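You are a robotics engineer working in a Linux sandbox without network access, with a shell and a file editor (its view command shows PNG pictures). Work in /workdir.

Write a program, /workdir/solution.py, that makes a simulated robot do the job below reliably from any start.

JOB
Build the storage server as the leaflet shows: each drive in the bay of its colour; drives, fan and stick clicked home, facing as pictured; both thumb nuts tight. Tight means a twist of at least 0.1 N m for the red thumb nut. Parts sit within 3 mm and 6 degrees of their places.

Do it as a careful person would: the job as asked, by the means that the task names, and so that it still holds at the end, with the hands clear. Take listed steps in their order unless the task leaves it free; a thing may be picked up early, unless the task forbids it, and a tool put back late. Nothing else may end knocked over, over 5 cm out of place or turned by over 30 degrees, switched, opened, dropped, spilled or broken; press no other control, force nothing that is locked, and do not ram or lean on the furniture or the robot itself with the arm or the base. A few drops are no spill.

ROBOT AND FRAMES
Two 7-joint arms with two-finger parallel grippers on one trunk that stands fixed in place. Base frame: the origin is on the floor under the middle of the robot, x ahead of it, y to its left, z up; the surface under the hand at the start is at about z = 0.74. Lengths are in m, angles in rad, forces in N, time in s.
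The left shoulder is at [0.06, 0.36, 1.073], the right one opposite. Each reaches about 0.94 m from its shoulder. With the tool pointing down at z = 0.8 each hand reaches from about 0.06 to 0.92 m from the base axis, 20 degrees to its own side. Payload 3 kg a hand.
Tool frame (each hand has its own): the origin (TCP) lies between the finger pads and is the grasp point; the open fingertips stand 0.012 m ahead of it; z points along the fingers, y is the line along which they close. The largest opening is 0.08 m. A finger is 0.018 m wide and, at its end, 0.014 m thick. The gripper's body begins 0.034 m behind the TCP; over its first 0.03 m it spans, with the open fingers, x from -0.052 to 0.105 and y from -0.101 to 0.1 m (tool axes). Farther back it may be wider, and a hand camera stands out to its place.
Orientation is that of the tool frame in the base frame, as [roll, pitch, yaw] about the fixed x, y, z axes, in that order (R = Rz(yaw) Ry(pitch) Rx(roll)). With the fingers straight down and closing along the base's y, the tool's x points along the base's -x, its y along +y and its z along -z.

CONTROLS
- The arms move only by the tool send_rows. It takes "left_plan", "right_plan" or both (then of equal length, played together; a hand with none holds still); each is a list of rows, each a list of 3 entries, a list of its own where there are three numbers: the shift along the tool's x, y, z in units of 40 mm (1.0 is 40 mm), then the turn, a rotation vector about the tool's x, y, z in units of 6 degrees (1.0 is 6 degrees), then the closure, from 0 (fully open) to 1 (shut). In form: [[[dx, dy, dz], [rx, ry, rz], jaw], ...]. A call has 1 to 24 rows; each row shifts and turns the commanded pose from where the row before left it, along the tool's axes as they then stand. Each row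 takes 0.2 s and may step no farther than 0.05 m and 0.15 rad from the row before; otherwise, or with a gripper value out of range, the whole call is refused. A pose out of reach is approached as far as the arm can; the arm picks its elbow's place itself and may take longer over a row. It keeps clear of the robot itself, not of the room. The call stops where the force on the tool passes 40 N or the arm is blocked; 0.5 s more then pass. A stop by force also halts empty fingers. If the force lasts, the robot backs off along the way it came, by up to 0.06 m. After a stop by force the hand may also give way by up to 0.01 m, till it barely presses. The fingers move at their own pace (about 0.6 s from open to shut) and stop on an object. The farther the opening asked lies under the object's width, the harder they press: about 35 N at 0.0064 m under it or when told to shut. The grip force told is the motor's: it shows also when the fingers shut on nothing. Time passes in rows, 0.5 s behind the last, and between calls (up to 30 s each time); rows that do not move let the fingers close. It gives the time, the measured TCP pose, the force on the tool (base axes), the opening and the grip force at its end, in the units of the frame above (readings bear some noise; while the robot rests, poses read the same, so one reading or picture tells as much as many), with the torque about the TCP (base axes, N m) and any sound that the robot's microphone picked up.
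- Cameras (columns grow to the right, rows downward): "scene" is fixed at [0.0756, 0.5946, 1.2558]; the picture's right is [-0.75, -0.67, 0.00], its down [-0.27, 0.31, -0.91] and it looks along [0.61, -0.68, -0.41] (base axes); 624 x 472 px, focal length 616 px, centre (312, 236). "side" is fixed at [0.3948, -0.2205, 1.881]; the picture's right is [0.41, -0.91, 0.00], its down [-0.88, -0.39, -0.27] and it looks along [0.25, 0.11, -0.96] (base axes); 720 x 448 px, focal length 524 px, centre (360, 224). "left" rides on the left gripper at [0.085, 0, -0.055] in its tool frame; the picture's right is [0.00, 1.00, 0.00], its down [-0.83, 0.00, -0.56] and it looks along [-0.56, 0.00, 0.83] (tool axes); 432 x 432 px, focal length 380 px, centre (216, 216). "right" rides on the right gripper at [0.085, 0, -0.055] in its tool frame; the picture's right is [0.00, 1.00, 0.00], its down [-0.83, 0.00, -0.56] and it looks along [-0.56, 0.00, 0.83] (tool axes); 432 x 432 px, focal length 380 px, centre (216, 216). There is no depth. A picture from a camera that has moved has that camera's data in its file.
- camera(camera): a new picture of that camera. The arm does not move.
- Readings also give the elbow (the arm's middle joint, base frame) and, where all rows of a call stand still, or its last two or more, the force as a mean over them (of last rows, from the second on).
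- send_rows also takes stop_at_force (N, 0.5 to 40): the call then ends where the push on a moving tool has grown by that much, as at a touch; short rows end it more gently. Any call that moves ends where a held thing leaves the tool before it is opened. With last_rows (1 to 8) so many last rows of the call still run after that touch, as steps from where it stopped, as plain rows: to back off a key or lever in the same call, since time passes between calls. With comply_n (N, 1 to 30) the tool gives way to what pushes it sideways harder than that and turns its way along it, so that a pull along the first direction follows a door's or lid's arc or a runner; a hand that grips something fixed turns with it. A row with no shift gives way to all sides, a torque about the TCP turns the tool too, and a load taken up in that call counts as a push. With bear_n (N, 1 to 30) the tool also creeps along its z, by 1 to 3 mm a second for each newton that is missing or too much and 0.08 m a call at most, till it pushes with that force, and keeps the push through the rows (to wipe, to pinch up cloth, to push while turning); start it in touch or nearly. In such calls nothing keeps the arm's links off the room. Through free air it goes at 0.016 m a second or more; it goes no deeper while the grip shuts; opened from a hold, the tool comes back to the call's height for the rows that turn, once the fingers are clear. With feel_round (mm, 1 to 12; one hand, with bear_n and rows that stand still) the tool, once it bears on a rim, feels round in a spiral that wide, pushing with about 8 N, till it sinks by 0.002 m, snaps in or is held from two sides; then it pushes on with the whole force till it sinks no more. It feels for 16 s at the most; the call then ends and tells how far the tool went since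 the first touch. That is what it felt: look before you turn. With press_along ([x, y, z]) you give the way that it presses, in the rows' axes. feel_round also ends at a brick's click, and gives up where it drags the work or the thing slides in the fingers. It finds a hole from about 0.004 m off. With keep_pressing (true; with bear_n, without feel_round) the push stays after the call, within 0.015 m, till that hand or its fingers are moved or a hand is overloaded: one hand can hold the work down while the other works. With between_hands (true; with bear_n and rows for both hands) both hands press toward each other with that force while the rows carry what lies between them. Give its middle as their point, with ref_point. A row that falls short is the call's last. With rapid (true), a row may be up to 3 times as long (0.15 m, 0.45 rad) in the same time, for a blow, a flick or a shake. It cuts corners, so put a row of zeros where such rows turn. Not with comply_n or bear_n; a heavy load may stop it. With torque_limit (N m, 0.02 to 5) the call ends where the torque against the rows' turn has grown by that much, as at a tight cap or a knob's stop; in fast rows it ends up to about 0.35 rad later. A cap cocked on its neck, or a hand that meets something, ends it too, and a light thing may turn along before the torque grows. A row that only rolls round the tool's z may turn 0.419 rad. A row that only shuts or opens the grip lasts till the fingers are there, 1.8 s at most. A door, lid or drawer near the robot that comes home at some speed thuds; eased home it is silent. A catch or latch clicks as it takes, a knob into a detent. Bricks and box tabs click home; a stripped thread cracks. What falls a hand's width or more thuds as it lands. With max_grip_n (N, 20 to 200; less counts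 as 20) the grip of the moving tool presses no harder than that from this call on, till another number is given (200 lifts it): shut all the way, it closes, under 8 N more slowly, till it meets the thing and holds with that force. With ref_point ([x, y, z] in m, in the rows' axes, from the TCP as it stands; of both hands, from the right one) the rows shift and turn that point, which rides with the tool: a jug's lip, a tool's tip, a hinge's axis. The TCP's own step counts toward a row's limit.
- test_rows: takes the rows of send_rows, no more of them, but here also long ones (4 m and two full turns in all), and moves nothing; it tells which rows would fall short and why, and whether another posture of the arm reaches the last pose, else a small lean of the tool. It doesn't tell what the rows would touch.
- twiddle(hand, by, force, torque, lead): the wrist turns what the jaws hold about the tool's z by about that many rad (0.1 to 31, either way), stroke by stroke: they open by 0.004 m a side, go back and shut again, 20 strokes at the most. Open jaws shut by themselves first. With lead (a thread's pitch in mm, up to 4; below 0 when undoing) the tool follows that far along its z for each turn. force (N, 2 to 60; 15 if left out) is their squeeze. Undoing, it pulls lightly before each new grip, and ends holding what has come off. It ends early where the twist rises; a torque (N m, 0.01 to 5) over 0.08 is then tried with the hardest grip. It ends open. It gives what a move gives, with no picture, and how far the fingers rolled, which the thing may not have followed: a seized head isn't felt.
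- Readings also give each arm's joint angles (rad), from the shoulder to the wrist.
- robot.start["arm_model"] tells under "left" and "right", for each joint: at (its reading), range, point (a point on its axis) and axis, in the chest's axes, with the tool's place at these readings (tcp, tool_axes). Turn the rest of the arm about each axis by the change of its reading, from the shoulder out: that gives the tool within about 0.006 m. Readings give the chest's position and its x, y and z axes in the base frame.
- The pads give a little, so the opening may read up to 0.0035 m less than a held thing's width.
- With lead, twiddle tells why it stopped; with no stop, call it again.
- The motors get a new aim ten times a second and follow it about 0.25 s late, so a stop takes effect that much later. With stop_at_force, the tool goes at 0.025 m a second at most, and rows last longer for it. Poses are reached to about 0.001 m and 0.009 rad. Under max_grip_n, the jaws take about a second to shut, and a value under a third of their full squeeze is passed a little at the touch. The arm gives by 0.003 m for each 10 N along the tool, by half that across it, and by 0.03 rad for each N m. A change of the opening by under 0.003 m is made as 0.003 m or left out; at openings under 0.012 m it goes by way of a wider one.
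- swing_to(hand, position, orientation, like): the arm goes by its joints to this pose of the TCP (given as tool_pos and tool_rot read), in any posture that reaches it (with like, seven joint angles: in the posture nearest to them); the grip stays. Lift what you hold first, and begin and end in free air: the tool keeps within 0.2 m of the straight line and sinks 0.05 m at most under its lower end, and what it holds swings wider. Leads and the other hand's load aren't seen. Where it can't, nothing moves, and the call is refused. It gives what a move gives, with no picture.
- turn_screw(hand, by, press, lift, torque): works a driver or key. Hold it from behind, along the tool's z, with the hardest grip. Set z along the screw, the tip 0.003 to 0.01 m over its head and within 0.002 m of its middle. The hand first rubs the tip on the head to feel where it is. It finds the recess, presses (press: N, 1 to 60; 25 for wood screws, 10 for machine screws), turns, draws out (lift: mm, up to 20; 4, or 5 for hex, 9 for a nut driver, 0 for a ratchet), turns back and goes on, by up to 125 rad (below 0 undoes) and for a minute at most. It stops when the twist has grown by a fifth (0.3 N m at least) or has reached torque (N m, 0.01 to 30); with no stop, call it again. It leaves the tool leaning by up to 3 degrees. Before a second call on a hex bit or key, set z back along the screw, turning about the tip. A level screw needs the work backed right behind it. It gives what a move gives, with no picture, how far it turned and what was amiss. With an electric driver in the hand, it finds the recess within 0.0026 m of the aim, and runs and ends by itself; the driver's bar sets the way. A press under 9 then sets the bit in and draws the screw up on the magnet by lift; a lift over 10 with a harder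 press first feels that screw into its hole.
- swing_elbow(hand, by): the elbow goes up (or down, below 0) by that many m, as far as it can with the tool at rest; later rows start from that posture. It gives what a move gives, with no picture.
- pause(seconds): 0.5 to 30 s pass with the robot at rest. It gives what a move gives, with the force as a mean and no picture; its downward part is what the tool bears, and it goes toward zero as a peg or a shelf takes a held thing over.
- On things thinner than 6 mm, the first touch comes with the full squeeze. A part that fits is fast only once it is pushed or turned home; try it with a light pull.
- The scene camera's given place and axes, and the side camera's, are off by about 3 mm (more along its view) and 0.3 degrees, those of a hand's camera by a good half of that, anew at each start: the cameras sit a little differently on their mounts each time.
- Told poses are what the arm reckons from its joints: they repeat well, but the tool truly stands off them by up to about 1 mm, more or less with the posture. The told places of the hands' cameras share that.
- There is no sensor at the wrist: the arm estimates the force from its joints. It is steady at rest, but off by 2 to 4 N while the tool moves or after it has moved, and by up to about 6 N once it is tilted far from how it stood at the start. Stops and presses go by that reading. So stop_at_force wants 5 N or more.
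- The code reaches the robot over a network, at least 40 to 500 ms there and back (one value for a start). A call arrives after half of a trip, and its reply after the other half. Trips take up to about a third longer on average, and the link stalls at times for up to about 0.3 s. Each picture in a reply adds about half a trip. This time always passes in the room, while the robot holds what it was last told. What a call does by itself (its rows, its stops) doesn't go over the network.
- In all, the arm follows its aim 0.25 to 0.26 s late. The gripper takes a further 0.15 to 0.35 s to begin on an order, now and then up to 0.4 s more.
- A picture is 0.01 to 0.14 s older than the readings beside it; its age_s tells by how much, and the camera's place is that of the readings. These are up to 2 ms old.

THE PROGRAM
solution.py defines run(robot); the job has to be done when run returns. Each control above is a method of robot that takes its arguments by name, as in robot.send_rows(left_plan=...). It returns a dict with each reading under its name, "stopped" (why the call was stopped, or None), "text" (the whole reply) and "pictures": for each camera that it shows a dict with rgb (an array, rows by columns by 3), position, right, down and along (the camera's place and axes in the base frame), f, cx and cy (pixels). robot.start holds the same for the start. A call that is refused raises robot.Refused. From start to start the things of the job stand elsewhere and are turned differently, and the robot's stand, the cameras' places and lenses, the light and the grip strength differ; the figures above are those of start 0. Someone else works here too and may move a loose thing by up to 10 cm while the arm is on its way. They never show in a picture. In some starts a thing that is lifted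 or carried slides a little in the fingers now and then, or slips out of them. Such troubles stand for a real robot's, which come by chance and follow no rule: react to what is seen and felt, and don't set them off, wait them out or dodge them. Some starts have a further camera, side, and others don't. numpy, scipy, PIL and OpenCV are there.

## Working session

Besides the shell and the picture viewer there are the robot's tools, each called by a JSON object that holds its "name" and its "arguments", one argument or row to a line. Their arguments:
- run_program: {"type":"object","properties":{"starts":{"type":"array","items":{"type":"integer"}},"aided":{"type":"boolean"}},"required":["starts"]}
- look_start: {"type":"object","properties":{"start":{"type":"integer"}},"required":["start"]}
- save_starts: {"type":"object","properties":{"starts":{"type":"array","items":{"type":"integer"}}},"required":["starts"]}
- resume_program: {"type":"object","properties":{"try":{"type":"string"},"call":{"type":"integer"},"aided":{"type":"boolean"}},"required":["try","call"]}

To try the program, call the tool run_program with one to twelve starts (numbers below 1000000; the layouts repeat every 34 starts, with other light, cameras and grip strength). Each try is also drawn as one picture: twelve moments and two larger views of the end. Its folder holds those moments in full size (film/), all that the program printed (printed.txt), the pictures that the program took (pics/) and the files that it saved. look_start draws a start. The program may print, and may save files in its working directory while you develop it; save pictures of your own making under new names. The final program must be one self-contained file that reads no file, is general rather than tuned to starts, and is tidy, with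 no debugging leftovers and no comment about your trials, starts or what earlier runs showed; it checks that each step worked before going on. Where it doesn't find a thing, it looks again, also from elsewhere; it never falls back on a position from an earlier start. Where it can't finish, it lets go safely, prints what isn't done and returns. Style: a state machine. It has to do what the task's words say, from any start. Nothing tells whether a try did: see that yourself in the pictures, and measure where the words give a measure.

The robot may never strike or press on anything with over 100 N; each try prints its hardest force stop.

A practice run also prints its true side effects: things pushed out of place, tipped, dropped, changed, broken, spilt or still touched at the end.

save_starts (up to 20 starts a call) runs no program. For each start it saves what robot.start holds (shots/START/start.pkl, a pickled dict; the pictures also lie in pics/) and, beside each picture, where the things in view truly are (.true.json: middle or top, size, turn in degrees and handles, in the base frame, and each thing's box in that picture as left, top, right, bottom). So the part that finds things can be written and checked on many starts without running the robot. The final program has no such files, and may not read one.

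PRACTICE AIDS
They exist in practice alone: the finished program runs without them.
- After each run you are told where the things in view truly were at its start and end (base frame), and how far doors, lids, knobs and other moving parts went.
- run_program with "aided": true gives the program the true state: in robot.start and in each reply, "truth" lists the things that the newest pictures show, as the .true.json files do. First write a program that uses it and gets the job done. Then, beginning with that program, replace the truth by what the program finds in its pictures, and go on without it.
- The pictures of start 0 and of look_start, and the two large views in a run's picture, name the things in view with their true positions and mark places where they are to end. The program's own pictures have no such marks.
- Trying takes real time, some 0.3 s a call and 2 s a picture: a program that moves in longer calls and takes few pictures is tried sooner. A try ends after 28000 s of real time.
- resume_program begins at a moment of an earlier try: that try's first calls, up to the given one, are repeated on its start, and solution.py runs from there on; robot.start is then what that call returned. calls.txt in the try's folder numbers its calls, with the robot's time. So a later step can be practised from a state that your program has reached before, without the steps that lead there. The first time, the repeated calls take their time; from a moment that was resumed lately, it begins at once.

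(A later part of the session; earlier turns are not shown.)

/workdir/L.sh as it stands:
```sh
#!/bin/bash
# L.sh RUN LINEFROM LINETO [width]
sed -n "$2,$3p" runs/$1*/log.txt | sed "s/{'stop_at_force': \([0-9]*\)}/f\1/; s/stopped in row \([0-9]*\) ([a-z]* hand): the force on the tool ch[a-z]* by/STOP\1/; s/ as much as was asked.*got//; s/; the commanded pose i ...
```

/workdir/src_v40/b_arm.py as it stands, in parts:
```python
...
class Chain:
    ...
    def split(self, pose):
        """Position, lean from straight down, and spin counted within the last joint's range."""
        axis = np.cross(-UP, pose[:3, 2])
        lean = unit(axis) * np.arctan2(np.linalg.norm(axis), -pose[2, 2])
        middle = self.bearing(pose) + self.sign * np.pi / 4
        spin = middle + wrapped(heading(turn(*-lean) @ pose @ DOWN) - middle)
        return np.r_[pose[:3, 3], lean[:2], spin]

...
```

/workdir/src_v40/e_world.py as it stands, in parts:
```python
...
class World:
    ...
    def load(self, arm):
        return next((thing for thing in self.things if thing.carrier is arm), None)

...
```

```bash
cd /workdir && n=$(grep -n "^CARRY fan" runs/046_start1106/log.txt | tail -3 | cut -d: -f1); echo $n; ./L.sh '046*1106' 295 420 165 | grep -v "swing_to\|F\[.*gap.*xxx"
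```

```text
67 302 414
 locate fan True [0.84] (729.8,300.2,1.5 h-90.1 l1.4) d[-0.2 -2. 1.4][-2. 0.3 0.1]
 #175 t531 l 8 f10 p[705.7 298.5 127.9] F[1.6 -0.4 2.3] gap45.0/0 
 locate fan True [0.84] (731.5,299.4,0.4 h-90.1 l0.0) d[0.8 1.7 -1.1][1.6 -0.6 -0. ]
 #177 t534 l 6 f10 p[705.7 299.3 86.5] F[0. -0.5 2.7] gap45.0/0 
 #178 t537 l 2 p[705.7 299.3 86.6] F[-0.5 -0.6 3.4] gap24.2/35 
 #179 t539 l 7 f25 p[705.4 299.2 98.2] F[0.2 1.1 -1.4] gap24.2/35 
CARRY fan
 #180 t544 l 24 p[672. 97.5 140.2] F[-1.2 1.1 0.6] gap24.2/34 
 #181 t550 l 24 p[676.1 -63.2 245.4] F[0.1 0.9 -0.2] gap24.2/34 
 #182 t553 l 13 p[647. -205.1 245.7] F[-0.9 1.7 -0.7] gap24.2/34 
 #183 t554 l 1 f12 p[646.1 -217.7 243.7] F[-0.9 2.1 0.2] gap24.2/34 
 gauge fan 0.9 (672.9,-215.5,157.6 h-86.9 l0.0) d[-0.2 -0.8 -0.1][0.1 0.1 -0.1]
 refine chassis 0.59 (668.8,-129.2,1.3 h-86.6 l0.1) d[-0.1 0.5 0.6][0. -0. 0.1]
 #185 t560 l 11 f8 p[648.1 -218.2 137.3] F[-1.3 0. 1.7] gap24.2/35 
 gauge fan 0.82 (674.3,-216.0,51.5 h-86.4 l0.0) d[-0. 0.2 0.1][0.2 0. 0. ]
 refine chassis 0.61 (669.0,-129.3,1.7 h-86.6 l0.1) d[0.1 0.2 0.4][0. 0.1 -0. ]
INSERT fan
 #187 t566 l 24 f20 p[652.4 -214.4 140.4] F[0. 0.9 0.5] gap24.2/34 
 #188 t569 l 24 f20 p[652.1 -215.2 136.1] F[-3.7 1.3 8.1] gap24.2/35 left hand out of reach, approached as far as the arm can: row 13 (row 13: the arm is stretched; 
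 #189 t572 l 14 f20 p[644.9 -214.2 130.7] F[0.7 0.4 3.1] gap24.2/34 
 #190 t574 l 5 f9 p[648.6 -218.6 125.8] F[-1.8 1.2 7.4] gap24.2/34 
 #191 t576 l 2 p[648.6 -218.5 125.7] F[-0.1 0.9 2.4] gap29.5/0 
 #192 t578 l 9 p[649.2 -218.1 186.5] F[0.2 0.4 0.1] gap29.5/0 
PRESS fan
 #193 t584 l 24 p[505.8 297.9 327.7] F[0.8 -1.1 0.1] gap29.5/0 
 #194 t586 l 9 p[450.3 499.5 382.2] F[0.6 -1.5 0. ] gap29.5/0 
 #196 t593 r 16 p[674.1 -217.6 186.7] F[0. 0. 2.6] gap0.0/27 
 #197 t596 r 6 f8 p[674.5 -214.6 139.5] F[-0.5 -1.1 1. ] gap0.0/27 
 #198 t602 r 24 f34 p[675.5 -216.1 132.3] F[-8.9 -2.8 28.2] gap0.0/27 
 #199 t604 r 12 f34 p[677.8 -216.4 133.5] F[1.2 0.4 0.6] gap4.0/0 stopped in row 8 (right hand): the force on the tool passed its limit at 42 N (the readings are fro
 #200 t607 r 16 f40 p[675.7 -215.3 132.7] F[-1.2 -0.2 6.1] gap0.0/0 stopped in row 13 (right hand): the force on the tool passed its limit at 42 N (the readings are 
 #201 t609 r 8 p[675.8 -215.6 185.8] F[1.3 -0.4 1.5] gap0.0/0 
CHECK fan
 refine chassis 0.66 (667.6,-129.8,1.1 h-86.4 l0.1) d[0.4 -1.4 -0.6][0.1 0. 0.2]
 locate fan True [0.72, 0.22, 0.28, 0.27, 0.35, 0.37, 0.54] (680.1,-215.9,37.2 h-85.9 l12.4) d[-0.4 7.2 8.3][12.4 0. 0.5]
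TROUBLE the fan is not home
RECOVER fan
CHOOSE 
 plan fan seat right cost1.96 tool(687.1,-215.5,126.8 h-175.9 l2.6) goal(673.0,-216.6,40.9 h-86.4 l0.1) 
PICK fan
 #203 t617 r 17 p[687.2 -214.9 187.2] F[-0.3 0.4 2.4] gap29.1/0 
 locate fan True [0.8, 0.34, 0.25, 0.23, 0.26, 0.27, 0.44] (679.7,-216.9,36.9 h-86.2 l11.9) d[1. -0.5 -0.2][-0.5 -0.6 -0.1]
 #205 t621 r 4 f10 p[687.1 -215.1 165.8] F[-0.3 -0.3 2.3] gap29.1/0 
 locate fan True [0.8, 0.29, 0.24, 0.45, 0.34, 0.28, 0.46] (680.4,-216.2,37.3 h-86.1 l12.8) d[-0.6 0.8 0.2][0.9 0.2 -0. ]
 #207 t626 r 6 f10 p[686.7 -215.1 143.8] F[1.1 0. 1.5] gap29.1/0 STOP6
TROUBLE the right hand met something on its way down
RECOVER fan
 #208 t628 r 8 p[686.4 -215.1 187.2] F[-1.1 0.6 0.4] gap29.1/0 
CHOOSE 
 plan fan seat right cost2.48 tool(686.7,-215.5,126.9 h-176.1 l2.2) goal(673.0,-216.6,40.9 h-86.4 l0.1) 
PICK fan
 #209 t631 r 2 p[686.8 -215.6 187. ] F[-2.5 0.9 -0.9] gap29.1/0 
 locate fan True [0.82, 0.14, 0.29, 0.32, 0.26, 0.24, 0.43] (680.4,-215.7,36.7 h-86.0 l12.4) d[-0.5 -0.1 -0.5][-0.4 0.4 0.1]
 #211 t635 r 4 f10 p[687.6 -215.4 165.9] F[-1.1 0.7 2.1] gap29.1/0 
 locate fan True [0.79, 0.29, 0.26, 0.44, 0.37, 0.27, 0.46] (680.1,-215.6,37.1 h-86.0 l12.4) d[-0.1 -0.2 0.5][-0. 0.1 -0.1]
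 #213 t640 r 6 f10 p[686.9 -215.3 144.1] F[-0.9 -0.7 4.1] gap29.1/0 STOP6
TROUBLE the right hand met something on its way down
RECOVER fan
 #214 t642 r 8 p[686.7 -215.6 186.8] F[0.2 2.1 -0.8] gap29.1/0 
CHOOSE 
 plan fan seat right cost2.76 tool(687.1,-215.7,126.7 h-176.0 l2.7) goal(673.0,-216.6,40.9 h-86.4 l0.1) 
PICK fan
 #215 t645 r 2 p[687.3 -216.6 187.6] F[0.9 0.5 0.8] gap29.1/0 
 locate fan True [0.8, 0.3, 0.27, 0.22, 0.26, 0.28, 0.47] (679.5,-217.1,36.9 h-86.3 l11.7) d[1.5 -0.7 -0.1][-0.6 -1. -0.1]
 #217 t649 r 4 f10 p[687.6 -214.4 166.5] F[0.5 0.1 2.5] gap29.1/0 
 locate fan True [0.8, 0.29, 0.26, 0.31, 0.32, 0.31, 0.47] (681.3,-215.6,38.0 h-86.0 l13.9) d[-1.4 2.1 0.7][2.1 0.9 0.1]
 #219 t654 r 7 f10 p[685.3 -216.1 144.3] F[-0.1 -0.3 3.1] gap29.1/0 stopped in row 7 (right hand): the force on the tool passed its limit at 40 N (the readings are f
TROUBLE the right hand met something on its way down
RECOVER fan
 #220 t656 r 8 p[685.8 -215.6 187.3] F[0.3 -0.5 -1.5] gap29.1/0 
CHOOSE 
DRAG fan
 #221 t661 r 13 p[671.5 -217.3 187.3] F[-0.8 -0.4 1.7] gap0.0/27 
 #222 t664 r 7 f8 p[672.1 -216.5 135.8] F[1.8 0.6 3.1] gap0.0/27 
 #223 t666 r 9 f6 p[672.3 -216.4 132.3] F[-1.1 -0.2 2.3] gap0.0/27 STOP6
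 #224 t668 r 10 f25 p[712.3 -215. 140.6] F[-7.5 1.8 22.7] gap0.0/27 
 #225 t671 r 8 p[711.8 -216. 175.7] F[-0.6 -0.1 0.6] gap0.0/27 
 locate fan False [0.18, 0.21, 0.38, 0.17, 0.38, 0.44, 0.5] (721.3,-214.2,38.0 h-86.0 l13.9) d[0. 0. 0.][0. 0. 0.]
CHOOSE 
SURVEY 
 #227 t677 r 16 p[448.9 -500.5 379.6] F[-0.5 1.6 -0.5] gap0.0/27 
 #228 t682 l 24 p[511.8 404.6 400.4] F[-1. 1.1 0.6] gap79.7/0 
 #229 t686 l 14 p[547. 349.4 410.9] F[-1.5 2.8 1.6] gap79.7/0 
 #231 t689 l 9 p[547.9 89.4 411.9] F[-2.6 1.8 2.1] gap79.7/0 
 #233 t694 l 24 p[485.9 349. 391.2] F[-0.7 -1.2 0.8] gap79.7/0 
 #234 t698 l 14 p[449. 499.8 379.2] F[-0.3 -1.5 1.8] gap79.7/0 
 #235 t703 r 24 p[510.3 -278.3 399.7] F[-0.7 0.3 2.9] gap79.7/0 
 #236 t707 r 14 p[544.7 -149.1 411.4] F[-0.5 -0.7 3.3] gap79.7/0 
 #238 t709 r 8 p[577.2 -364. 411.6] F[-0.2 2.3 1.8] gap79.7/0 
 locate fan True [0.68, 0.38, 0.44, 0.26, 0.32, 0.0, 0.53, 0.35] (677.5,-213.5,34.7 h-85.3 l10.3) d[-3.8 -43.2 7.3][-3.7 1.1 0.5]
CHOOSE 
 plan fan seat right cost2.94 tool(687.9,-214.6,124.0 h-175.2 l4.9) goal(673.0,-216.6,40.9 h-86.4 l0.1) 
PICK fan
 #240 t728 r 24 p[654.2 -260.8 259.3] F[0.3 0.3 3.7] gap29.1/0 
 #241 t731 r 11 p[689.8 -214.1 189.2] F[-1.7 -1.2 2.2] gap29.1/0 
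 locate fan True [0.79, 0.23, 0.18, 0.35, 0.28, 0.25, 0.55] (679.9,-217.3,37.2 h-86.2 l11.5) d[4. 2.5 2.1][1.3 -2.1 -0.5]
 #243 t736 r 5 f10 p[687.8 -215.2 166.3] F[0.6 0.9 2.3] gap29.1/0 
 locate fan True [0.77, 0.27, 0.29, 0.35, 0.33, 0.3, 0.51] (681.6,-216.7,37.2 h-86.2 l12.8) d[-0.5 1.7 -0.3][1.3 0.3 -0.1]
 #245 t741 r 6 f10 p[687.6 -215.7 126.1] F[0.4 -1.9 3.2] gap29.1/0 
 #246 t742 r 2 p[687.7 -215.7 127.5] F[-0.6 -1.4 3.8] gap24.2/34 
 #247 t745 r 8 f25 p[687.1 -215.9 139. ] F[-1.5 -0.9 -1.1] gap24.2/35 
CARRY fan
 #248 t748 r 12 p[696.1 -214.5 256.7] F[-0.9 0.8 0.3] gap24.2/34 
 #249 t749 r 1 f12 p[699.8 -215.6 252. ] F[0.1 1. 0. ] gap24.2/35 
 gauge fan 0.97 (673.4,-216.7,165.6 h-86.8 l0.0) d[-0.2 0.3 -0.3][0.1 0.2 -0.1]
 refine chassis 0.58 (667.5,-129.9,1.4 h-86.5 l0.1) d[0.1 -0. 0.3][-0. -0. -0.]
 #251 t755 r 12 f8 p[699.7 -215.5 137.7] F[0. -1.3 1. ] gap24.2/35 
```

```bash
cd /workdir && grep -c "out of reach" runs/0[34]*/log.txt | grep -v ":0"; ./L.sh '046*1106' 600 712 165 | grep -v "swing_to"
```

```text
runs/033_start73/log.txt:1
runs/034_start12/log.txt:40
runs/035_start107/log.txt:8
runs/035_start108/log.txt:20
runs/035_start83/log.txt:20
runs/036_start71/log.txt:1
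runs/037_start1024/log.txt:2
runs/046_start1106/log.txt:1
 #361 t1047 r 8 f25 p[587. 109.1 25.7] F[1. -0.7 0.2] gap17.0/25 
CARRY thumb nut
 #362 t1053 r 24 p[696.1 43. 146. ] F[-0.3 -0.7 1.3] gap17.0/25 
 #363 t1058 r 24 p[702.4 -213.1 167.5] F[0.3 -1.3 -0.4] gap17.0/25 
 #364 t1059 r 3 p[686.3 -238.5 170.1] F[0.3 0.6 0.6] gap17.0/25 
 #365 t1060 r 1 f12 p[676.3 -247.2 170.9] F[-0.3 1.7 0.9] gap17.0/25 
 gauge thumb nut 0.61 (675.1,-247.5,157.3 h-86.5 l0.4) d[0.1 -0.1 0. ][-1. 0.1 0. ]
 refine chassis 0.66 (667.2,-129.8,1.8 h-86.4 l0.3) d[0.1 -0.7 1.2][-0.2 0.1 0.1]
 #367 t1062 r 3 f8 p[675.1 -246.6 162.5] F[1.2 -0.1 2.8] gap17.0/25 
 gauge thumb nut 0.61 (674.1,-246.9,149.1 h-86.0 l0.0) d[-0. -0. -0.][-0.2 0.1 -0. ]
 refine chassis 0.69 (667.2,-130.0,1.8 h-86.6 l0.3) d[0.2 0. -0.1][-0. 0. -0.2]
INSERT thumb nut
 #369 t1065 r 10 f9 p[676.3 -246.5 154.7] F[0. 0. 3.2] gap17.0/25 STOP10
SCREW thumb nut
 #370 t1127 r twiddle {'by': 20, 'force': 15, 'torque': 0.2, 'lead': 0.8} p[674.8 -246.5 153. ] F[-0.9 0.7 1.8] gap28.2/0 fingers rolled: 17.802 | strokes: 7
 #371 t1188 r twiddle {'by': 20, 'force': 15, 'torque': 0.2, 'lead': 0.8} p[674.1 -246.5 151.2] F[-0.7 -1. 1.7] gap28.2/0 fingers rolled: 15.708 | strokes: 6
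 #372 t1223 r twiddle {'by': 20, 'force': 40, 'torque': 0.2, 'lead': 0.8} p[673.8 -246.8 150.5] F[0.2 0.7 0.6] gap27.9/0 fingers rolled: 4.102 | strokes: 4 | stopped
 #373 t1225 r 8 p[673.6 -246.5 186.7] F[0.1 1.4 0.7] gap31.0/0 
CHECK thumb nut
 refine chassis 0.64 (667.0,-129.7,1.6 h-86.6 l0.5) d[-0.3 -0.3 -0.2][-0.1 0.2 -0. ]
 locate thumb nut True [0.82, 0.0, 0.0, 0.0, 0.0, 0.0, 0.0, 0.0, 0.0, 0.0, 0.0, 0.0, 0.0, 0.0, 0.0] (673.6,-247.1,137.9 h-86.6 l0.5) d[-0.5 -0.9 1. ][-0.2 -0.2 0. ]
CHOOSE 
 plan thumb nut seat left cost0.75 tool(585.1,109.5,13.5 h150.0 l0.0) goal(660.7,-13.9,138.7 h-86.6 l0.5) 
PICK thumb nut
 #375 t1233 r 14 p[449.8 -499.9 380. ] F[-0.8 1.2 0.5] gap31.0/0 
 #376 t1237 l 16 p[585.3 109.5 187.3] F[-1.4 2. 1.1] gap37.2/0 
 locate thumb nut False [0.03, 0.04, 0.02, 0.04, 0.05, 0.07, 0.07, 0.06, 0.05, 0.02, 0.05, 0.05, 0.03, 0.03, 0.06] (585.1,109.5,0.0 h-90.0 l0.0) d[0. 0. 0.][0. 0. 0.
CHOOSE 
SURVEY 
 #378 t1244 l 24 p[557.8 207.3 343.6] F[-1.5 1.4 -0.1] gap80.0/0 
 #379 t1246 l 10 p[546.2 250.3 411.3] F[-2.5 1.5 0.5] gap80.0/0 
 #381 t1249 l 9 p[547.2 -11.2 411. ] F[-3.3 3. 1.2] gap80.0/0 
 #383 t1255 l 24 p[486.3 312.9 390.3] F[-1.5 -0.3 0.8] gap80.0/0 
 #384 t1258 l 14 p[450.8 500.5 378. ] F[-0.9 -0.3 0.7] gap80.0/0 
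 #385 t1264 r 24 p[512.5 -342.1 400.2] F[0.2 -1.9 2.5] gap79.4/0 
 #386 t1267 r 14 p[548.6 -250.3 411.4] F[0.5 -1.6 2.6] gap79.4/0 
 #388 t1270 r 8 p[577.7 -464.2 411.2] F[-0.3 1.6 1.7] gap79.4/0 
 locate thumb nut False [0.0, 0.64, 0.43, 0.43, 0.47, 0.46, 0.5, 0.38, 0.38, 0.41, 0.43, 0.51, 0.54, 0.43, 0.52] (585.1,109.5,0.0 h-90.0 l0.0) d[0. 0. 0.][0. 0. 0.]
 #390 t1274 r 6 p[741.2 -519.2 418.4] F[-1.7 -0.2 3.8] gap79.4/0 
 #392 t1280 r 24 p[535.3 -506.8 389.2] F[-0.3 1.2 1.8] gap79.4/0 
 #393 t1282 r 10 p[449.2 -500.8 377.4] F[-0.4 0.4 1.7] gap79.4/0 
 #395 t1290 r 24 p[644.3 -367.6 403.5] F[0. -1.2 1.8] gap79.4/0 
 #396 t1292 r 12 p[741. -301. 416.7] F[-1.6 -0.2 3.2] gap79.4/0 
 #398 t1298 r 24 p[546.7 -433.6 391.2] F[0.8 -1.1 0.8] gap79.4/0 
 #399 t1301 r 12 p[448.9 -499.9 378.5] F[0.6 0.8 1.2] gap79.4/0 
 #400 t1307 l 24 p[644.4 133.6 404.4] F[-2.5 2.2 1.9] gap80.0/0 
 #401 t1310 l 12 p[741.7 -49.2 416.6] F[-2.7 1.7 2. ] gap80.0/0 
 #403 t1313 l 9 p[740.1 219.4 415.7] F[-1.7 0. 2. ] gap80.0/0 
 locate thumb nut False [0.0, 0.65, 0.43, 0.43, 0.46, 0.43, 0.47, 0.37, 0.39, 0.42, 0.44, 0.5, 0.48, 0.42, 0.5, 0.22] (585.1,109.5,0.0 h-90.0 l0.0) d[0. 0. 0.][0. 0.
TROUBLE not found: thumb nut
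RECOVER thumb nut
CHOOSE 
SURVEY 
 #405 t1326 l 8 p[546. 298.7 460.6] F[-2.3 1.7 2.3] gap80.0/0 
 #407 t1329 l 9 p[548.5 39. 460.9] F[-2.4 3.3 2. ] gap80.0/0 
 #409 t1335 l 24 p[485.8 330.5 409. ] F[-1.2 -1. 0.5] gap80.0/0 
 #410 t1338 l 14 p[449.7 499.1 378.5] F[0.2 -0.2 1.6] gap80.0/0 
 #412 t1346 r 24 p[510.7 -310.2 431.8] F[-0.8 0.1 2.8] gap79.4/0 
 #413 t1349 r 14 p[546.3 -199.4 461.8] F[0.2 -0.4 1.5] gap79.4/0 
 #415 t1352 r 8 p[578.8 -414. 460.5] F[-0.6 0.1 2.9] gap79.4/0 
 locate thumb nut False [0.0, 0.63, 0.43, 0.42, 0.59, 0.52, 0.52, 0.4, 0.39, 0.51, 0.52, 0.51, 0.48, 0.46, 0.46] (585.1,109.5,0.0 h-90.0 l0.0) d[0. 0. 0.][0. 0. 0.]
 #417 t1356 r 6 p[741.7 -468.9 467.5] F[-1.4 0.2 3.4] gap79.4/0 
 #419 t1358 r 8 p[740.6 -250.7 466.6] F[-1.2 -1.7 2.5] gap79.4/0 
 #421 t1364 r 24 p[546.6 -417.1 408.8] F[-0.4 1.6 2.3] gap79.4/0 
 #422 t1367 r 12 p[449.2 -500.1 380.5] F[-0.8 1.6 2.6] gap79.4/0 
 #423 t1373 l 24 p[643.7 165.8 437.7] F[-3.4 2.7 0.7] gap80.0/0 
 #424 t1376 l 12 p[740.9 0.3 467.1] F[-2.5 1.7 1.2] gap80.0/0 
 #426 t1379 l 9 p[739.7 270.1 467.1] F[-3. 0.8 1.2] gap80.0/0 
 locate thumb nut False [0.0, 0.61, 0.42, 0.42, 0.52, 0.51, 0.35, 0.36, 0.48, 0.53, 0.53, 0.52, 0.5, 0.37, 0.49, 0.52] (585.1,109.5,0.0 h-90.0 l0.0) d[0. 0. 0.][0. 0
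TROUBLE not found: thumb nut
RECOVER thumb nut
CHOOSE 
SURVEY 
 #428 t1393 l 8 p[547.4 347.9 410.4] F[-4.7 1.3 1.6] gap80.0/0 
 #430 t1397 l 9 p[546.8 90. 410.6] F[-2.7 0.5 1.9] gap80.0/0 
 #432 t1403 l 24 p[484.9 349.5 391.6] F[-1.9 -0.8 1.7] gap80.0/0 
 #433 t1407 l 14 p[449.3 499.1 381. ] F[-0.5 0.8 0.1] gap80.0/0 
 #435 t1414 r 24 p[512.8 -279.5 400.5] F[-0.6 0.8 1.8] gap79.4/0 
 #436 t1418 r 14 p[549.1 -151. 411.9] F[-0.2 -0.9 2.5] gap79.4/0 
 #438 t1420 r 8 p[577.2 -364.1 411.1] F[0.3 1.1 2. ] gap79.4/0 
 locate thumb nut True [0.0, 0.71, 0.52, 0.49, 0.51, 0.49, 0.56, 0.52, 0.54, 0.48, 0.51, 0.5, 0.55, 0.54, 0.55] (565.5,-137.9,0.0 h-90.0 l0.0) d[247.4 -19.6 0.1][0. 
CHOOSE 
TROUBLE no way to take the thumb nut
RECOVER thumb nut
CHOOSE 
TROUBLE no way to take the thumb nut
```

```bash
cd /workdir && grep -n "thumb nut\|^SLIDE\|locate chassis\|^SURVEY" runs/046_start1106/log.txt | head -24 | cut -c1-230; python - <<'E'
import json,glob
f=glob.glob('/workdir/shots/*/pics/*scene.true.json')
print(len(f))
for g in f:
    n=int(g.split('/')[3])
    if n%34==1106%34:
        for t in json.load(open(g)) if isinstance(json.load(open(g)),list) else json.load(open(g))['things']:
            if 'nut' in t['name'] or 'chassis' in t['name']: print(n,t)
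E
```

```text
1:SURVEY 
17:      locate chassis True [0.0, 0.68] (811.6,-128.7,-1.0 h-81.7 l0.0) d 17.7s
32:      locate thumb nut True [0.0, 0.81, 0.6, 0.58, 0.54, 0.57, 0.55, 0.56, 0.58, 0.58, 0.56, 0.57, 0.57, 0.57, 0.63] (640.6,-52.3,0.0 h-90.0 l0.0) d 13.4s
33:      locate thumb nut True [0.0, 0.8, 0.59, 0.57, 0.56, 0.57, 0.56, 0.57, 0.59, 0.58, 0.55, 0.57, 0.55, 0.59, 0.62] (619.0,-3.0,0.0 h-90.0 l0.0) d 13.9s
83:   plan thumb nut relay right cost0.76 tool(640.6,-52.3,13.5 h-60.0 l0.0) goal(746.2,-491.0,0.0 h-60.0 l0.0)  4.8s
84:PICK thumb nut
90:      locate thumb nut True [0.85, 0.86, 0.61, 0.51, 0.56, 0.56, 0.52, 0.56, 0.62, 0.51, 0.56, 0.58, 0.51, 0.56, 0.68] (640.8,-53.1,0.0 h-90.0 l0.0) d[ 0.8  0.2 -0. ][-0.  0. -0.] 1.4s
93:      locate thumb nut True [0.01, 0.73, 0.37, 0.42, 0.46, 0.7, 0.68, 0.44, 0.37, 0.43, 0.37, 0.68, 0.6, 0.43, 0.69] (616.8,-2.6,0.0 h-90.0 l0.0) d[-50.4 -24.   -0. ][ 0. -0. -0.] 1.0s
96:   plan thumb nut relay right cost1.89 tool(616.8,-2.6,16.7 h-0.0 l36.0) goal(584.7,108.6,0.0 h-90.0 l0.0)  2.7s
97:PICK thumb nut
100:      locate thumb nut True [0.71, 0.82, 0.7, 0.57, 0.54, 0.56, 0.54, 0.7, 0.7, 0.58, 0.54, 0.53, 0.53, 0.62, 0.72] (618.5,-4.3,0.0 h-90.0 l0.0) d[1.7 1.7 0. ][-0.  0. -0.] 1.2s
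103:      locate thumb nut True [0.68, 0.0, 0.0, 0.0, 0.0, 0.0, 0.0, 0.0, 0.0, 0.0, 0.0, 0.0, 0.0, 0.0, 0.0] (618.5,-3.9,0.0 h-90.0 l0.1) d[-0.4 -0.   0. ][0.  0.1 0. ] 0.2s
107:CARRY thumb nut
111:      gauge thumb nut 0.63  (584.6,108.7,12.2 h-90.0 l0.0) d[-0.1 -0.1 -0. ][-0.3  0.1 -0. ] 0.0s
114:      gauge thumb nut 0.62  (584.9,109.1,4.2 h-90.1 l0.0) d[ 0.  0. -0.][-0.  0. -0.] 0.1s
115:SET_DOWN thumb nut
120:      locate thumb nut True [0.8, 0.8, 0.47, 0.5, 0.59, 0.58, 0.57, 0.49, 0.5, 0.48, 0.59, 0.56, 0.57, 0.5, 0.6] (584.9,108.7,0.0 h-90.1 l0.0) d[0.4 0.2 0.1][-0.1  0.   0. ] 1.4s
122:   plan thumb nut relay right cost0.76 tool(619.0,-3.0,13.5 h-135.0 l0.0) goal(646.5,-591.2,0.0 h-90.0 l0.0)  5.0s
123:PICK thumb nut
128:      locate thumb nut True [0.01, 0.74, 0.55, 0.51, 0.33, 0.4, 0.29, 0.38, 0.54, 0.54, 0.59, 0.71, 0.62, 0.5, 0.72] (585.1,109.5,0.0 h-90.0 l0.0) d[-112.6  -33.9    0. ][-0.  0. -0.] 0.8s
130:SLIDE 
133:      locate chassis True [0.71] (811.6,-129.4,0.6 h-81.4 l0.1) d[ 0.8 -0.1  1.6][-0.   0.   0.3] 0.3s
136:      locate chassis True [0.61] (812.0,-129.0,0.9 h-81.4 l0.1) d[-0.4  0.4  0.3][-0.   0.1  0.1] 0.3s
143:      locate chassis True [0.7] (668.1,-129.9,0.8 h-86.5 l0.0) d[-2.3  1.3 -0.6][-0.   0.   2.7] 0.3s
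34
18 {'name': 'server chassis', 'centre': [0.798, -0.131, 0.812], 'size': [0.258, 0.158, 0.144], 'yaw': -81.0, 'tilt': 0, 'foot_top_z': [0.74, 0.884], 'box': [183, 211, 347, 340]}
18 {'name': 'red thumb nut', 'centre': [0.619, -0.004, 0.747], 'size': [0.018, 0.018, 0.015], 'yaw': -24.0, 'tilt': 0, 'foot_top_z': [0.74, 0.755], 'box': [307, 356, 321, 372]}
18 {'name': 'red thumb nut', 'centre': [0.641, -0.053, 0.747], 'size': [0.018, 0.018, 0.015], 'yaw': 25.0, 'tilt': 0, 'foot_top_z': [0.74, 0.755], 'box': [316, 340, 329, 354]}
```

View /workdir/runs/046_start1106/film.png

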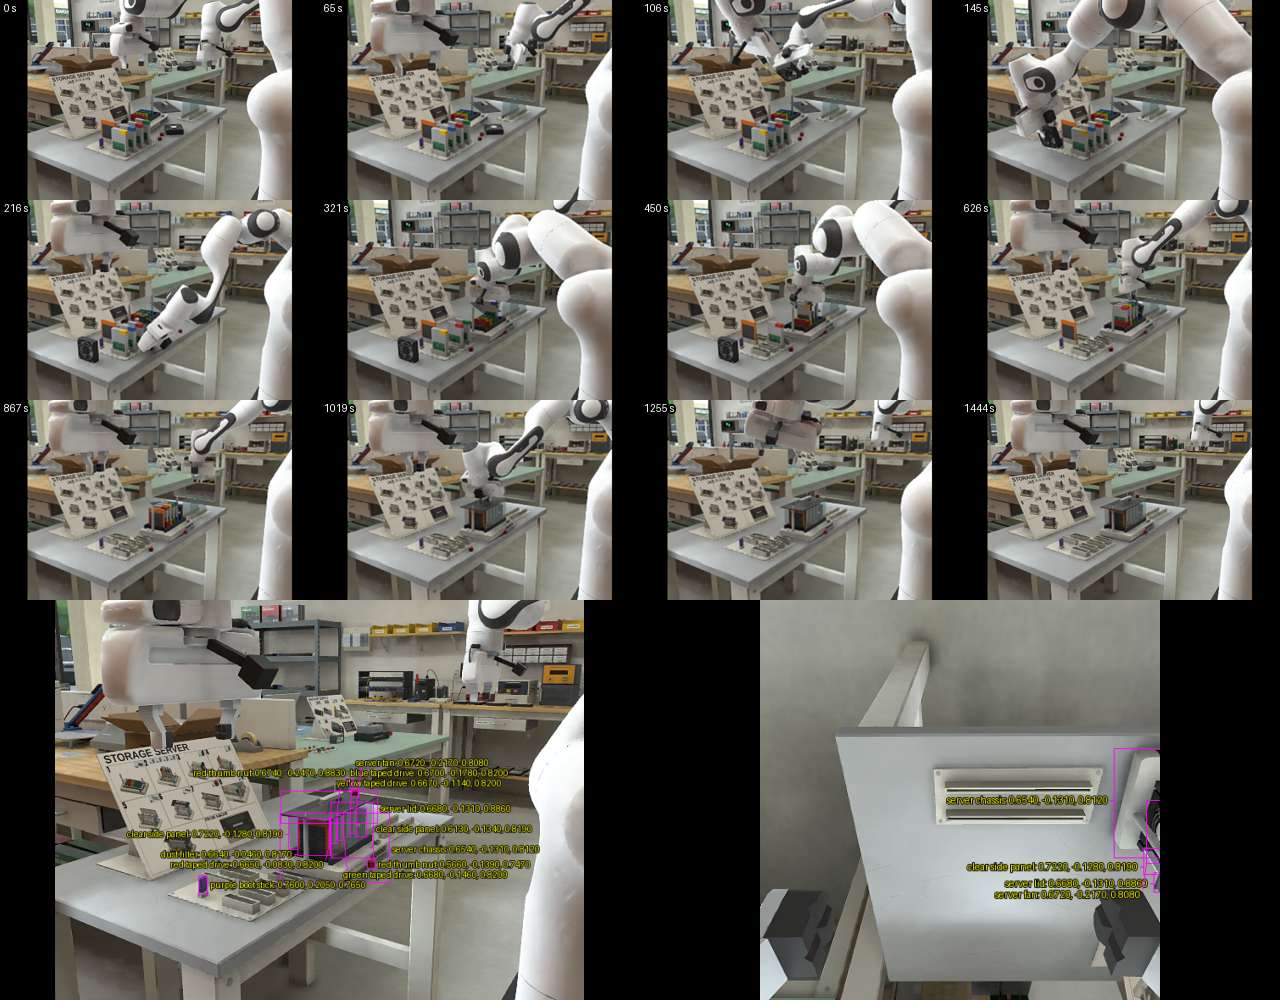

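```bash
cd /workdir && grep -n "thumb nut" runs/046_start1108/log.txt | head -5 | cut -c1-200; grep -n "locate chassis\|locate rack" runs/046_start1108/log.txt | tail -2 | cut -c1-200;  ./L.sh '046*1108' 445 546 175 | grep -v "swing_to\|^ #"; sed -n '/^def best_fit/,/^def /p' src/c_see.py
```

```text
32:      locate thumb nut True [0.0, 0.8, 0.57, 0.6, 0.54, 0.51, 0.57, 0.58, 0.56, 0.58, 0.6, 0.58, 0.58, 0.58, 0.62] (533.7,-250.2,0.0 h-90.0 l0.0) d 13.0s
33:      locate thumb nut True [0.0, 0.66, 0.47, 0.48, 0.52, 0.51, 0.48, 0.51, 0.51, 0.47, 0.48, 0.47, 0.52, 0.51, 0.5] (795.6,126.8,0.0 h-90.0 l0.0) d 12.8s
35:   plan thumb nut relay right cost0.78 tool(533.7,-250.2,13.5 h-30.0 l0.0) goal(715.1,-514.0,0.0 h-90.0 l0.0)  8.7s
36:PICK thumb nut
39:      locate thumb nut True [0.81, 0.82, 0.62, 0.53, 0.52, 0.55, 0.51, 0.52, 0.62, 0.54, 0.52, 0.57, 0.52, 0.56, 0.71] (534.0,-251.4,0.0 h-90.0 l0.0) d[1.2 0.2 0. ][-0.  0. -0.] 1.9s
68:      locate chassis True [0.61] (683.8,-126.2,0.8 h-102.8 l0.1) d[ 0.5  0.  -0. ][ 0.  -0.  -0.2] 0.3s
75:      locate chassis True [0.69] (616.8,-128.7,1.2 h-90.9 l0.1) d[-2.7 -0.7  0.4][ 0.   0.1 -0.2] 0.3s
 locate lid True [0.84] (905.7,-513.9,0.2 h-162.6 l0.1) d[-0.2 0.9 0.1][-0.1 0. -0.2]
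 locate lid True [0.78] (905.9,-514.2,0.2 h-162.5 l0.1) d[-0.1 0.3 0.1][-0. 0. 0.1]
CARRY lid
TROUBLE the lid slipped out
RECOVER lid
CHOOSE 
SURVEY 
 locate lid True [0.65, 0.71, 0.0, 0.71, 0.38] (907.5,-525.3,0.0 h-165.2 l0.0) d[-5. -1.6 -45.3][-13.5 -0.5 0.6]
CHOOSE 
 plan lid seat right cost5.51 tool(886.2,-530.9,26.0 h14.8 l15.0) goal(617.4,-129.5,133.6 h88.9 l0.3) 
PICK lid
 locate lid True [0.84, 0.46, 0.0, 0.85] (908.9,-526.2,0.1 h-165.3 l0.1) d[-1.1 1.3 0.1][-0.1 0. -0.1]
 locate lid True [0.78, 0.78, 0.0, 0.75] (909.1,-526.4,0.2 h-165.3 l0.1) d[-0.2 0.2 0.1][0. 0. 0.]
CARRY lid
 gauge lid 0.67 (617.6,-125.9,166.4 h88.9 l3.3) d[2. -0.1 -3.9][0.2 -3.6 -0.1]
 gauge lid 0.66 (617.5,-129.3,151.5 h88.7 l0.0) d[0. -0. 0.][0. 0. -0.]
INSERT lid
CHECK lid
 locate lid True [0.76] (617.0,-130.4,132.6 h88.8 l0.3) d[-0.9 0.3 -1. ][-0. -0. -0.1]
CHOOSE 
 plan thumb nut seat right cost0.44 tool(715.3,-513.4,13.5 h-75.3 l0.0) goal(615.2,-246.5,137.5 h-91.1 l0.3) 
PICK thumb nut
 locate thumb nut True [0.8, 0.8, 0.6, 0.51, 0.53, 0.55, 0.56, 0.54, 0.6, 0.6, 0.54, 0.54, 0.53, 0.56, 0.68] (715.8,-513.7,0.0 h-90.3 l0.0) d[0.3 0.5 -0. ][-0. 0. 0.]
 locate thumb nut True [0.82, 0.83, 0.69, 0.57, 0.55, 0.52, 0.7, 0.58, 0.57, 0.46, 0.55, 0.55, 0.51, 0.64, 0.69] (715.7,-513.6,0.0 h-90.3 l0.0) d[-0.1 -0.2 -0. ][-0.1 0. 0. ]
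CARRY thumb nut
 gauge thumb nut 0.51 (614.5,-247.4,157.5 h-91.1 l0.0) d[0.3 0.1 0.1][0.5 -0.4 0. ]
 refine chassis 0.64 (617.4,-128.3,1.6 h-91.2 l0.6) d[-0.6 -0.3 -0.1][-0.2 0.3 -0.2]
 gauge thumb nut 0.51 (615.3,-246.9,148.6 h-91.1 l0.0) d[0.1 0.1 0.1][0.2 -0.1 0. ]
 refine chassis 0.66 (617.0,-128.3,2.1 h-91.1 l0.7) d[-0. -0.4 0.5][-0. 0.1 0.1]
INSERT thumb nut
SCREW thumb nut
CHECK thumb nut
 refine chassis 0.66 (615.8,-128.2,2.2 h-91.2 l0.4) d[-0. -1.2 0. ][-0. -0.2 -0.1]
 locate thumb nut True [0.8, 0.0, 0.0, 0.0, 0.0, 0.0, 0.0, 0.0, 0.0, 0.0, 0.0, 0.0, 0.0, 0.0, 0.0] (612.5,-245.1,138.5 h-91.2 l0.5) d[-1.1 -1.3 0.9][0.1 0. 0. ]
CHOOSE 
TROUBLE no way to take the thumb nut
RECOVER thumb nut
CHOOSE 
TROUBLE no way to take the thumb nut
def best_fit(shape, guesses, views, others, depths, expected, fallen):
    """Fits the likeliest guesses. Returns the best pose and its mark from 0 to 1."""
    def likeness(pose):
        return colour_match(shape.upper_spots(pose), np.eye(3)[None], np.zeros((1, 3)), views, depths, expected)[0]

    ranked = sorted(((likeness(pose), pose) for pose in guesses), key=lambda guess: -guess[0])
    results = [(None, 0.0)]
    for (value, guess), askew in itertools.product(ranked[:5], {False, fallen}):
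        if value > 0.8 * ranked[0][0]:
            pose, share = fit(shape, guess, views, others, shape.middle(guess), shape.doubt(5 * MM, askew))
            results.append((pose, float(np.sqrt(likeness(pose) * share)) - 0.05 * askew))
    return max(results, key=lambda result: result[1])
```

```bash
cd /workdir && ./L.sh '046*1098' 560 722 175 | grep -v "swing_to" | sed 's/\[0\.[0-9]*, 0\.[0-9]*, \(0\.[0-9]*, \)*0\.[0-9]*\]/[..]/' | grep -v "^ #.*gap\(79\|80\)"
```

```text
 locate lid True [0.67] (615.6,-25.1,132.9 h-88.7 l0.1) d[-0.4 -0.4 0.2][0. -0.2 0.1]
CHOOSE 
 plan thumb nut seat right cost0.83 tool(692.6,-392.4,13.5 h-150.3 l0.0) goal(618.4,-142.4,136.5 h-88.8 l0.3) 
PICK thumb nut
 #341 t1078 r 17 p[692.2 -391.8 186.2] F[1.9 -0.6 2.6] gap38.0/0 
 locate thumb nut True [..] (694.2,-391.9,0.0 h-90.3 l0.0) d[-0.5 1.6 -0. ][-0. -0. 0.]
 #343 t1086 r 14 f10 p[694.3 -392.3 53.1] F[1.3 -0.8 3.9] gap38.0/0 
 locate thumb nut True [..] (694.8,-391.7,0.0 h-90.3 l0.0) d[-0.2 0.6 0. ][-0.1 0.1 0. ]
 #345 t1091 r 6 f10 p[695. -391.5 13.1] F[1.2 -1.9 3. ] gap38.0/0 
 #346 t1093 r 2 p[694.7 -391.2 13. ] F[0.7 -2.3 3.4] gap17.3/22 
 #347 t1096 r 8 f25 p[694.9 -391.4 25. ] F[2.8 -0.3 1.3] gap17.3/23 
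CARRY thumb nut
 #348 t1101 r 24 p[667.7 -227.6 121.1] F[1.4 -0.4 2.4] gap17.3/22 
 #349 t1103 r 13 p[660.5 -195.6 134.7] F[1.7 -1.1 0.1] gap10.0/0 heard: thud | stopped in row 5 (right hand): the held thing left the tool
TROUBLE the thumb nut slipped out
RECOVER thumb nut
 #350 t1104 r 2 p[660.5 -195.6 134.6] F[1.6 -0.5 -0.3] gap22.0/0 
 #351 t1107 r 8 p[660.7 -195.1 186.9] F[0.4 -2. 1.6] gap22.0/0 
CHOOSE 
SURVEY 
 #352 t1111 r 15 p[450.1 -500.8 380.2] F[2.1 0. 3.2] gap22.0/0 
 locate thumb nut True [0.04, 0.72, 0.71, 0.68, 0.69, 0.71, 0.67, 0.68, 0.68, 0.65, 0.7, 0.71, 0.59, 0.69, 0.55, 0.0, 0.0, 0.0, 0.0, 0.0, 0.0, 0.0, 0.0, 0.0, 0.0, 0.0, 0.0, 0.
CHOOSE 
 plan thumb nut relay right cost4.88 tool(864.9,-123.0,15.7 h61.4 l45.0) goal(713.2,-331.8,0.0 h-90.0 l0.0) 
PICK thumb nut
 #365 t1163 r 24 p[490.1 -488.2 390.4] F[2.8 -0.5 2.3] gap37.8/0 
 #366 t1166 r 11 p[449.6 -499.3 379.3] F[1.9 -1.3 2.8] gap37.8/0 
 #367 t1172 r 24 p[802.6 -174.6 215.6] F[0.8 0.6 0.9] gap37.8/0 
 #368 t1174 r 4 p[860.9 -120.8 188.2] F[1.9 0.5 0. ] gap37.8/0 
 locate thumb nut True [0.64, 0.65, 0.76, 0.76, 0.65, 0.7, 0.72, 0.71, 0.71, 0.71, 0.54, 0.76, 0.75, 0.76, 0.54, 0.0, 0.0, 0.0, 0.0, 0.0, 0.0, 0.0, 0.0, 0.0, 0.0, 0.0, 0.0, 0.
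CHOOSE 
 plan thumb nut relay right cost6.70 tool(865.3,-120.8,13.9 h59.5 l45.0) goal(720.9,-271.8,12.1 h90.0 l90.0) 
PICK thumb nut
 #370 t1179 r 2 p[865.5 -121. 190.3] F[1.2 -0.9 0.5] gap34.8/0 
 locate thumb nut True [0.76, 0.67, 0.76, 0.75, 0.65, 0.66, 0.64, 0.72, 0.76, 0.76, 0.69, 0.65, 0.66, 0.77, 0.55, 0.0, 0.0, 0.0, 0.0, 0.0, 0.0, 0.0, 0.0, 0.0, 0.0, 0.0, 0.0, 0
 #372 t1193 r 24 f10 p[810.1 -216. 126.4] F[0.9 -1.1 3.5] gap34.8/0 
 #373 t1199 r 10 f10 p[849.4 -145.9 44.4] F[1.4 -0.8 3. ] gap34.8/0 
 locate thumb nut True [0.71, 0.59, 0.78, 0.73, 0.72, 0.71, 0.64, 0.69, 0.78, 0.78, 0.68, 0.67, 0.63, 0.73, 0.52, 0.0, 0.0, 0.0, 0.0, 0.0, 0.0, 0.0, 0.0, 0.0, 0.0, 0.0, 0.0, 0
 #375 t1206 r 10 f10 p[865.4 -124.6 20.1] F[2.4 0.2 3. ] gap34.9/1 STOP10
TROUBLE the right hand met something on its way down
RECOVER thumb nut
 #376 t1210 r 20 p[804.4 -292.5 194.2] F[1.2 -0.1 1.3] gap34.8/0 
CHOOSE 
DRAG thumb nut
 #377 t1220 r 24 p[852.2 -164.2 191.2] F[0.4 -0.9 0.7] gap0.0/24 
 #378 t1222 r 9 p[870.8 -114.6 189.7] F[0.8 -0.1 2.1] gap0.0/24 
 #379 t1233 r 21 f8 p[869.9 -112. 42.1] F[2.1 -0.7 3.1] gap0.0/24 
 #380 t1235 r 8 f6 p[870.6 -111.8 32.5] F[1.5 -1. 2.5] gap0.0/24 STOP8
 #381 t1240 r 18 f25 p[807. -76.4 37.5] F[2.8 -0.5 1.7] gap0.0/25 the right forearm leant on something, up to 26 N
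 #382 t1244 r 15 p[749.9 -116.9 182.3] F[1.4 -0.9 1.1] gap0.0/24 the right forearm leant on something, up to 25 N
 locate thumb nut True [0.01, 0.65, 0.79, 0.67, 0.57, 0.68, 0.79, 0.81, 0.79, 0.75, 0.6, 0.59, 0.78, 0.79, 0.5, 0.0, 0.0, 0.0, 0.0, 0.0, 0.0, 0.0, 0.0, 0.0, 0.0, 0.0, 0.0, 0.0
CHOOSE 
 plan thumb nut relay right cost5.58 tool(864.1,-119.5,21.7 h-48.4 l25.9) goal(713.4,-271.8,0.4 h15.0 l0.0) 
PICK thumb nut
 #384 t1253 r 18 p[864.2 -118.9 192.9] F[1. 1.4 1.4] gap38.0/0 
 locate thumb nut True [0.66, 0.65, 0.73, 0.72, 0.73, 0.65, 0.6, 0.69, 0.73, 0.72, 0.68, 0.64, 0.63, 0.64, 0.55, 0.0, 0.0, 0.0, 0.0, 0.0, 0.0, 0.0, 0.0, 0.0, 0.0, 0.0, 0.0, 0.
 #386 t1258 r 3 p[864.4 -119.5 200.8] F[2.3 0.4 0.7] gap38.0/0 
CHOOSE 
 plan thumb nut relay right cost7.39 tool(864.1,-117.3,14.6 h56.6 l36.3) goal(720.9,-271.8,11.5 h90.0 l90.0) 
PICK thumb nut
 #387 t1266 r 24 p[863.6 -118.4 196. ] F[2.6 1.9 0.7] gap19.0/0 
 #388 t1271 r 20 p[863. -117.7 191.4] F[0.6 -0.9 1.4] gap19.0/0 
 locate thumb nut True [0.72, 0.67, 0.76, 0.74, 0.73, 0.73, 0.65, 0.76, 0.76, 0.76, 0.76, 0.76, 0.66, 0.76, 0.52, 0.0, 0.0, 0.0, 0.0, 0.0, 0.0, 0.0, 0.0, 0.0, 0.0, 0.0, 0.0, 0
 #390 t1282 r 24 f10 p[789.9 -214.5 180.3] F[0.8 -1.4 2.2] gap19.0/0 
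 #391 t1288 r 24 f10 p[800.1 -200.3 156.2] F[1.3 -1.6 1.1] gap19.0/0 
 #392 t1294 r 24 f10 p[811.4 -187.6 133.6] F[0.2 -1.6 0.9] gap19.0/0 
 #393 t1299 r 24 f10 p[820.9 -174.3 110. ] F[-0.2 -0.8 1.4] gap19.0/0 
 #394 t1305 r 24 f10 p[831.4 -160.3 86.7] F[1.8 -0.2 1.1] gap19.0/0 
 #395 t1311 r 24 f10 p[842. -146.9 63.5] F[1.2 0. 0.8] gap19.0/0 
 #396 t1315 r 18 f10 p[849.8 -136.7 46.8] F[1.3 -1.1 0. ] gap19.0/0 
 locate thumb nut True [0.72, 0.59, 0.76, 0.73, 0.6, 0.64, 0.54, 0.76, 0.76, 0.76, 0.73, 0.71, 0.63, 0.76, 0.47, 0.0, 0.0, 0.0, 0.0, 0.0, 0.0, 0.0, 0.0, 0.0, 0.0, 0.0, 0.0, 0.
 #398 t1324 r 24 f10 p[849.5 -137.2 46.3] F[2.1 -1.4 1.6] gap19.0/0 
 #399 t1329 r 24 f10 p[849.5 -136.9 46.7] F[2.3 -1. 0.8] gap19.0/0 
 #400 t1335 r 24 f10 p[849.3 -137.2 46.6] F[2.2 0.2 0.8] gap19.0/0 
 #401 t1341 r 24 f10 p[849.5 -137.5 45.9] F[1.7 -0.5 2.2] gap19.0/0 
 #402 t1346 r 24 f10 p[849.6 -136.5 46.7] F[1.7 -1.6 3.1] gap19.0/0 
 #403 t1352 r 24 f10 p[849.8 -137.1 46.3] F[0.5 -0.2 1.8] gap19.0/0 
 #404 t1358 r 24 f10 p[851.4 -134.2 42.4] F[1.7 -0.7 2.4] gap19.0/0 
 #405 t1363 r 24 f10 p[854.1 -131.4 37.2] F[1.4 -0.1 1.9] gap19.0/0 
 #406 t1369 r 24 f10 p[855.9 -128.1 30.2] F[0.1 -0.7 1.6] gap19.0/0 
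 #407 t1375 r 24 f10 p[858.5 -124.9 24.5] F[-0.6 0.2 1.4] gap19.0/0 
 #408 t1378 r 24 f10 p[858.8 -121.9 24.5] F[0.5 -0.1 0. ] gap19.0/0 STOP10
TROUBLE the right hand met something on its way down
RECOVER thumb nut
 #409 t1382 r 18 p[783. -229.6 202.8] F[1.3 -1.1 1.7] gap19.0/0 
CHOOSE 
 plan thumb nut relay right cost10.02 tool(863.5,-118.7,13.3 h55.0 l51.4) goal(709.7,-278.3,12.1 h-30.0 l90.0) 
PICK thumb nut
 #410 t1390 r 24 p[463.7 -488.9 373.1] F[2. 0.6 2.3] gap35.0/0 
 #411 t1391 r 1 p[450.5 -499.2 380.2] F[2.2 0.6 1.3] gap35.0/0 
 #413 t1399 r 24 p[780.8 -195.7 227.2] F[-0.5 -1.3 0. ] gap35.0/0 
 #414 t1401 r 6 p[863.7 -120. 189. ] F[-0.2 -1.7 1. ] gap35.0/0 
 locate thumb nut True [0.76, 0.64, 0.77, 0.77, 0.63, 0.63, 0.62, 0.76, 0.76, 0.77, 0.63, 0.61, 0.61, 0.76, 0.53, 0.0, 0.0, 0.0, 0.0, 0.0, 0.0, 0.0, 0.0, 0.0, 0.0, 0.0, 0.0, 0
 #416 t1416 r 24 f10 p[767. -258.1 151.7] F[-0.7 -1.9 0.8] gap35.0/0 
 #417 t1424 r 15 f10 p[844.9 -143.9 41.1] F[0.6 -1.4 -1.1] gap35.0/0 
 locate thumb nut True [0.74, 0.61, 0.66, 0.62, 0.71, 0.78, 0.71, 0.67, 0.63, 0.62, 0.72, 0.77, 0.77, 0.68, 0.51, 0.0, 0.0, 0.0, 0.0, 0.0, 0.0, 0.0, 0.0, 0.0, 0.0, 0.0, 0.0, 0
 #419 t1432 r 20 p[739. -296.6 187.8] F[1.7 -0.5 1.1] gap35.0/0 
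CHOOSE 
DRAG thumb nut
 #420 t1437 r 9 p[863.5 -116. 191.8] F[1.1 -1.9 0.7] gap0.0/24 
 #421 t1449 r 24 f8 p[810. -208.2 131.9] F[1.4 0.1 2.3] gap0.0/24 
 #422 t1455 r 12 f8 p[864. -115.6 43.6] F[1.6 1. 1.3] gap0.0/24 
 #423 t1458 r 9 f6 p[864.9 -115.4 32.5] F[0.2 1.5 1.8] gap0.0/25 STOP9
 #424 t1461 r 10 f25 p[825.4 -115.1 29.5] F[2.5 -1.3 -0.1] gap0.0/25 
 #425 t1466 r 21 p[729.7 -281.8 188.9] F[1.8 -1.3 0.7] gap0.0/24 
 locate thumb nut True [0.01, 0.67, 0.63, 0.59, 0.75, 0.74, 0.74, 0.74, 0.74, 0.49, 0.74, 0.76, 0.76, 0.75, 0.55, 0.0, 0.0, 0.0, 0.0, 0.0, 0.0, 0.0, 0.0, 0.0, 0.0, 0.0, 0.0, 0
CHOOSE 
 plan thumb nut relay right cost7.55 tool(858.1,-115.4,14.7 h59.0 l35.8) goal(720.9,-271.8,11.5 h90.0 l90.0) 
PICK thumb nut
 #427 t1474 r 8 p[857.4 -115.4 189.8] F[0.9 -0.9 1.7] gap19.0/0 
 locate thumb nut True [0.77, 0.65, 0.79, 0.79, 0.79, 0.79, 0.79, 0.71, 0.8, 0.79, 0.71, 0.72, 0.72, 0.8, 0.55, 0.0, 0.0, 0.0, 0.0, 0.0, 0.0, 0.0, 0.0, 0.0, 0.0, 0.0, 0.0, 0.0
 #429 t1489 r 24 f10 p[834.4 -151.7 77.9] F[1.1 -1.5 2.2] gap19.0/0 
 #430 t1491 r 3 f10 p[845.7 -135.6 50.1] F[1.6 -2.1 2.2] gap19.0/0 
 locate thumb nut True [0.75, 0.58, 0.8, 0.76, 0.56, 0.67, 0.63, 0.77, 0.77, 0.76, 0.59, 0.66, 0.63, 0.76, 0.47, 0.0, 0.0, 0.0, 0.0, 0.0, 0.0, 0.0, 0.0, 0.0, 0.0, 0.0, 0.0, 0.
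 #432 t1499 r 24 f10 p[851.2 -135.8 45.2] F[1. 0.8 0.3] gap19.0/0 
 #433 t1505 r 24 f10 p[852.9 -131.8 39.6] F[0.4 0.4 1.5] gap19.0/0 
 #434 t1511 r 24 f10 p[854.7 -127.5 33.9] F[0.1 -2.6 -0.4] gap19.0/0 
 #435 t1516 r 24 f10 p[855.8 -123.7 28.2] F[2.1 -0.1 0.3] gap19.0/0 
 #436 t1521 r 24 f10 p[856.7 -120.4 25.1] F[0.5 0. 2.1] gap19.0/0 STOP20
TROUBLE the right hand met something on its way down
RECOVER thumb nut
 #437 t1526 r 18 p[811.1 -249.4 207.1] F[1.9 -0.1 0.9] gap19.0/0 
CHOOSE 
DRAG thumb nut
 #438 t1534 r 24 p[525.6 -448.3 344.2] F[2. 0. 1.6] gap0.0/24 
 #439 t1536 r 6 p[451.1 -501.2 379.4] F[0.9 0.6 1.8] gap0.0/25 
TROUBLE the right hand did not arrive: no free way
RECOVER thumb nut
CHOOSE 
DRAG thumb nut
TROUBLE the right hand did not arrive: no free way
RECOVER thumb nut
CHOOSE 
FINISH thumb nut
END done=9 real 1550s cpu 167s sim
```

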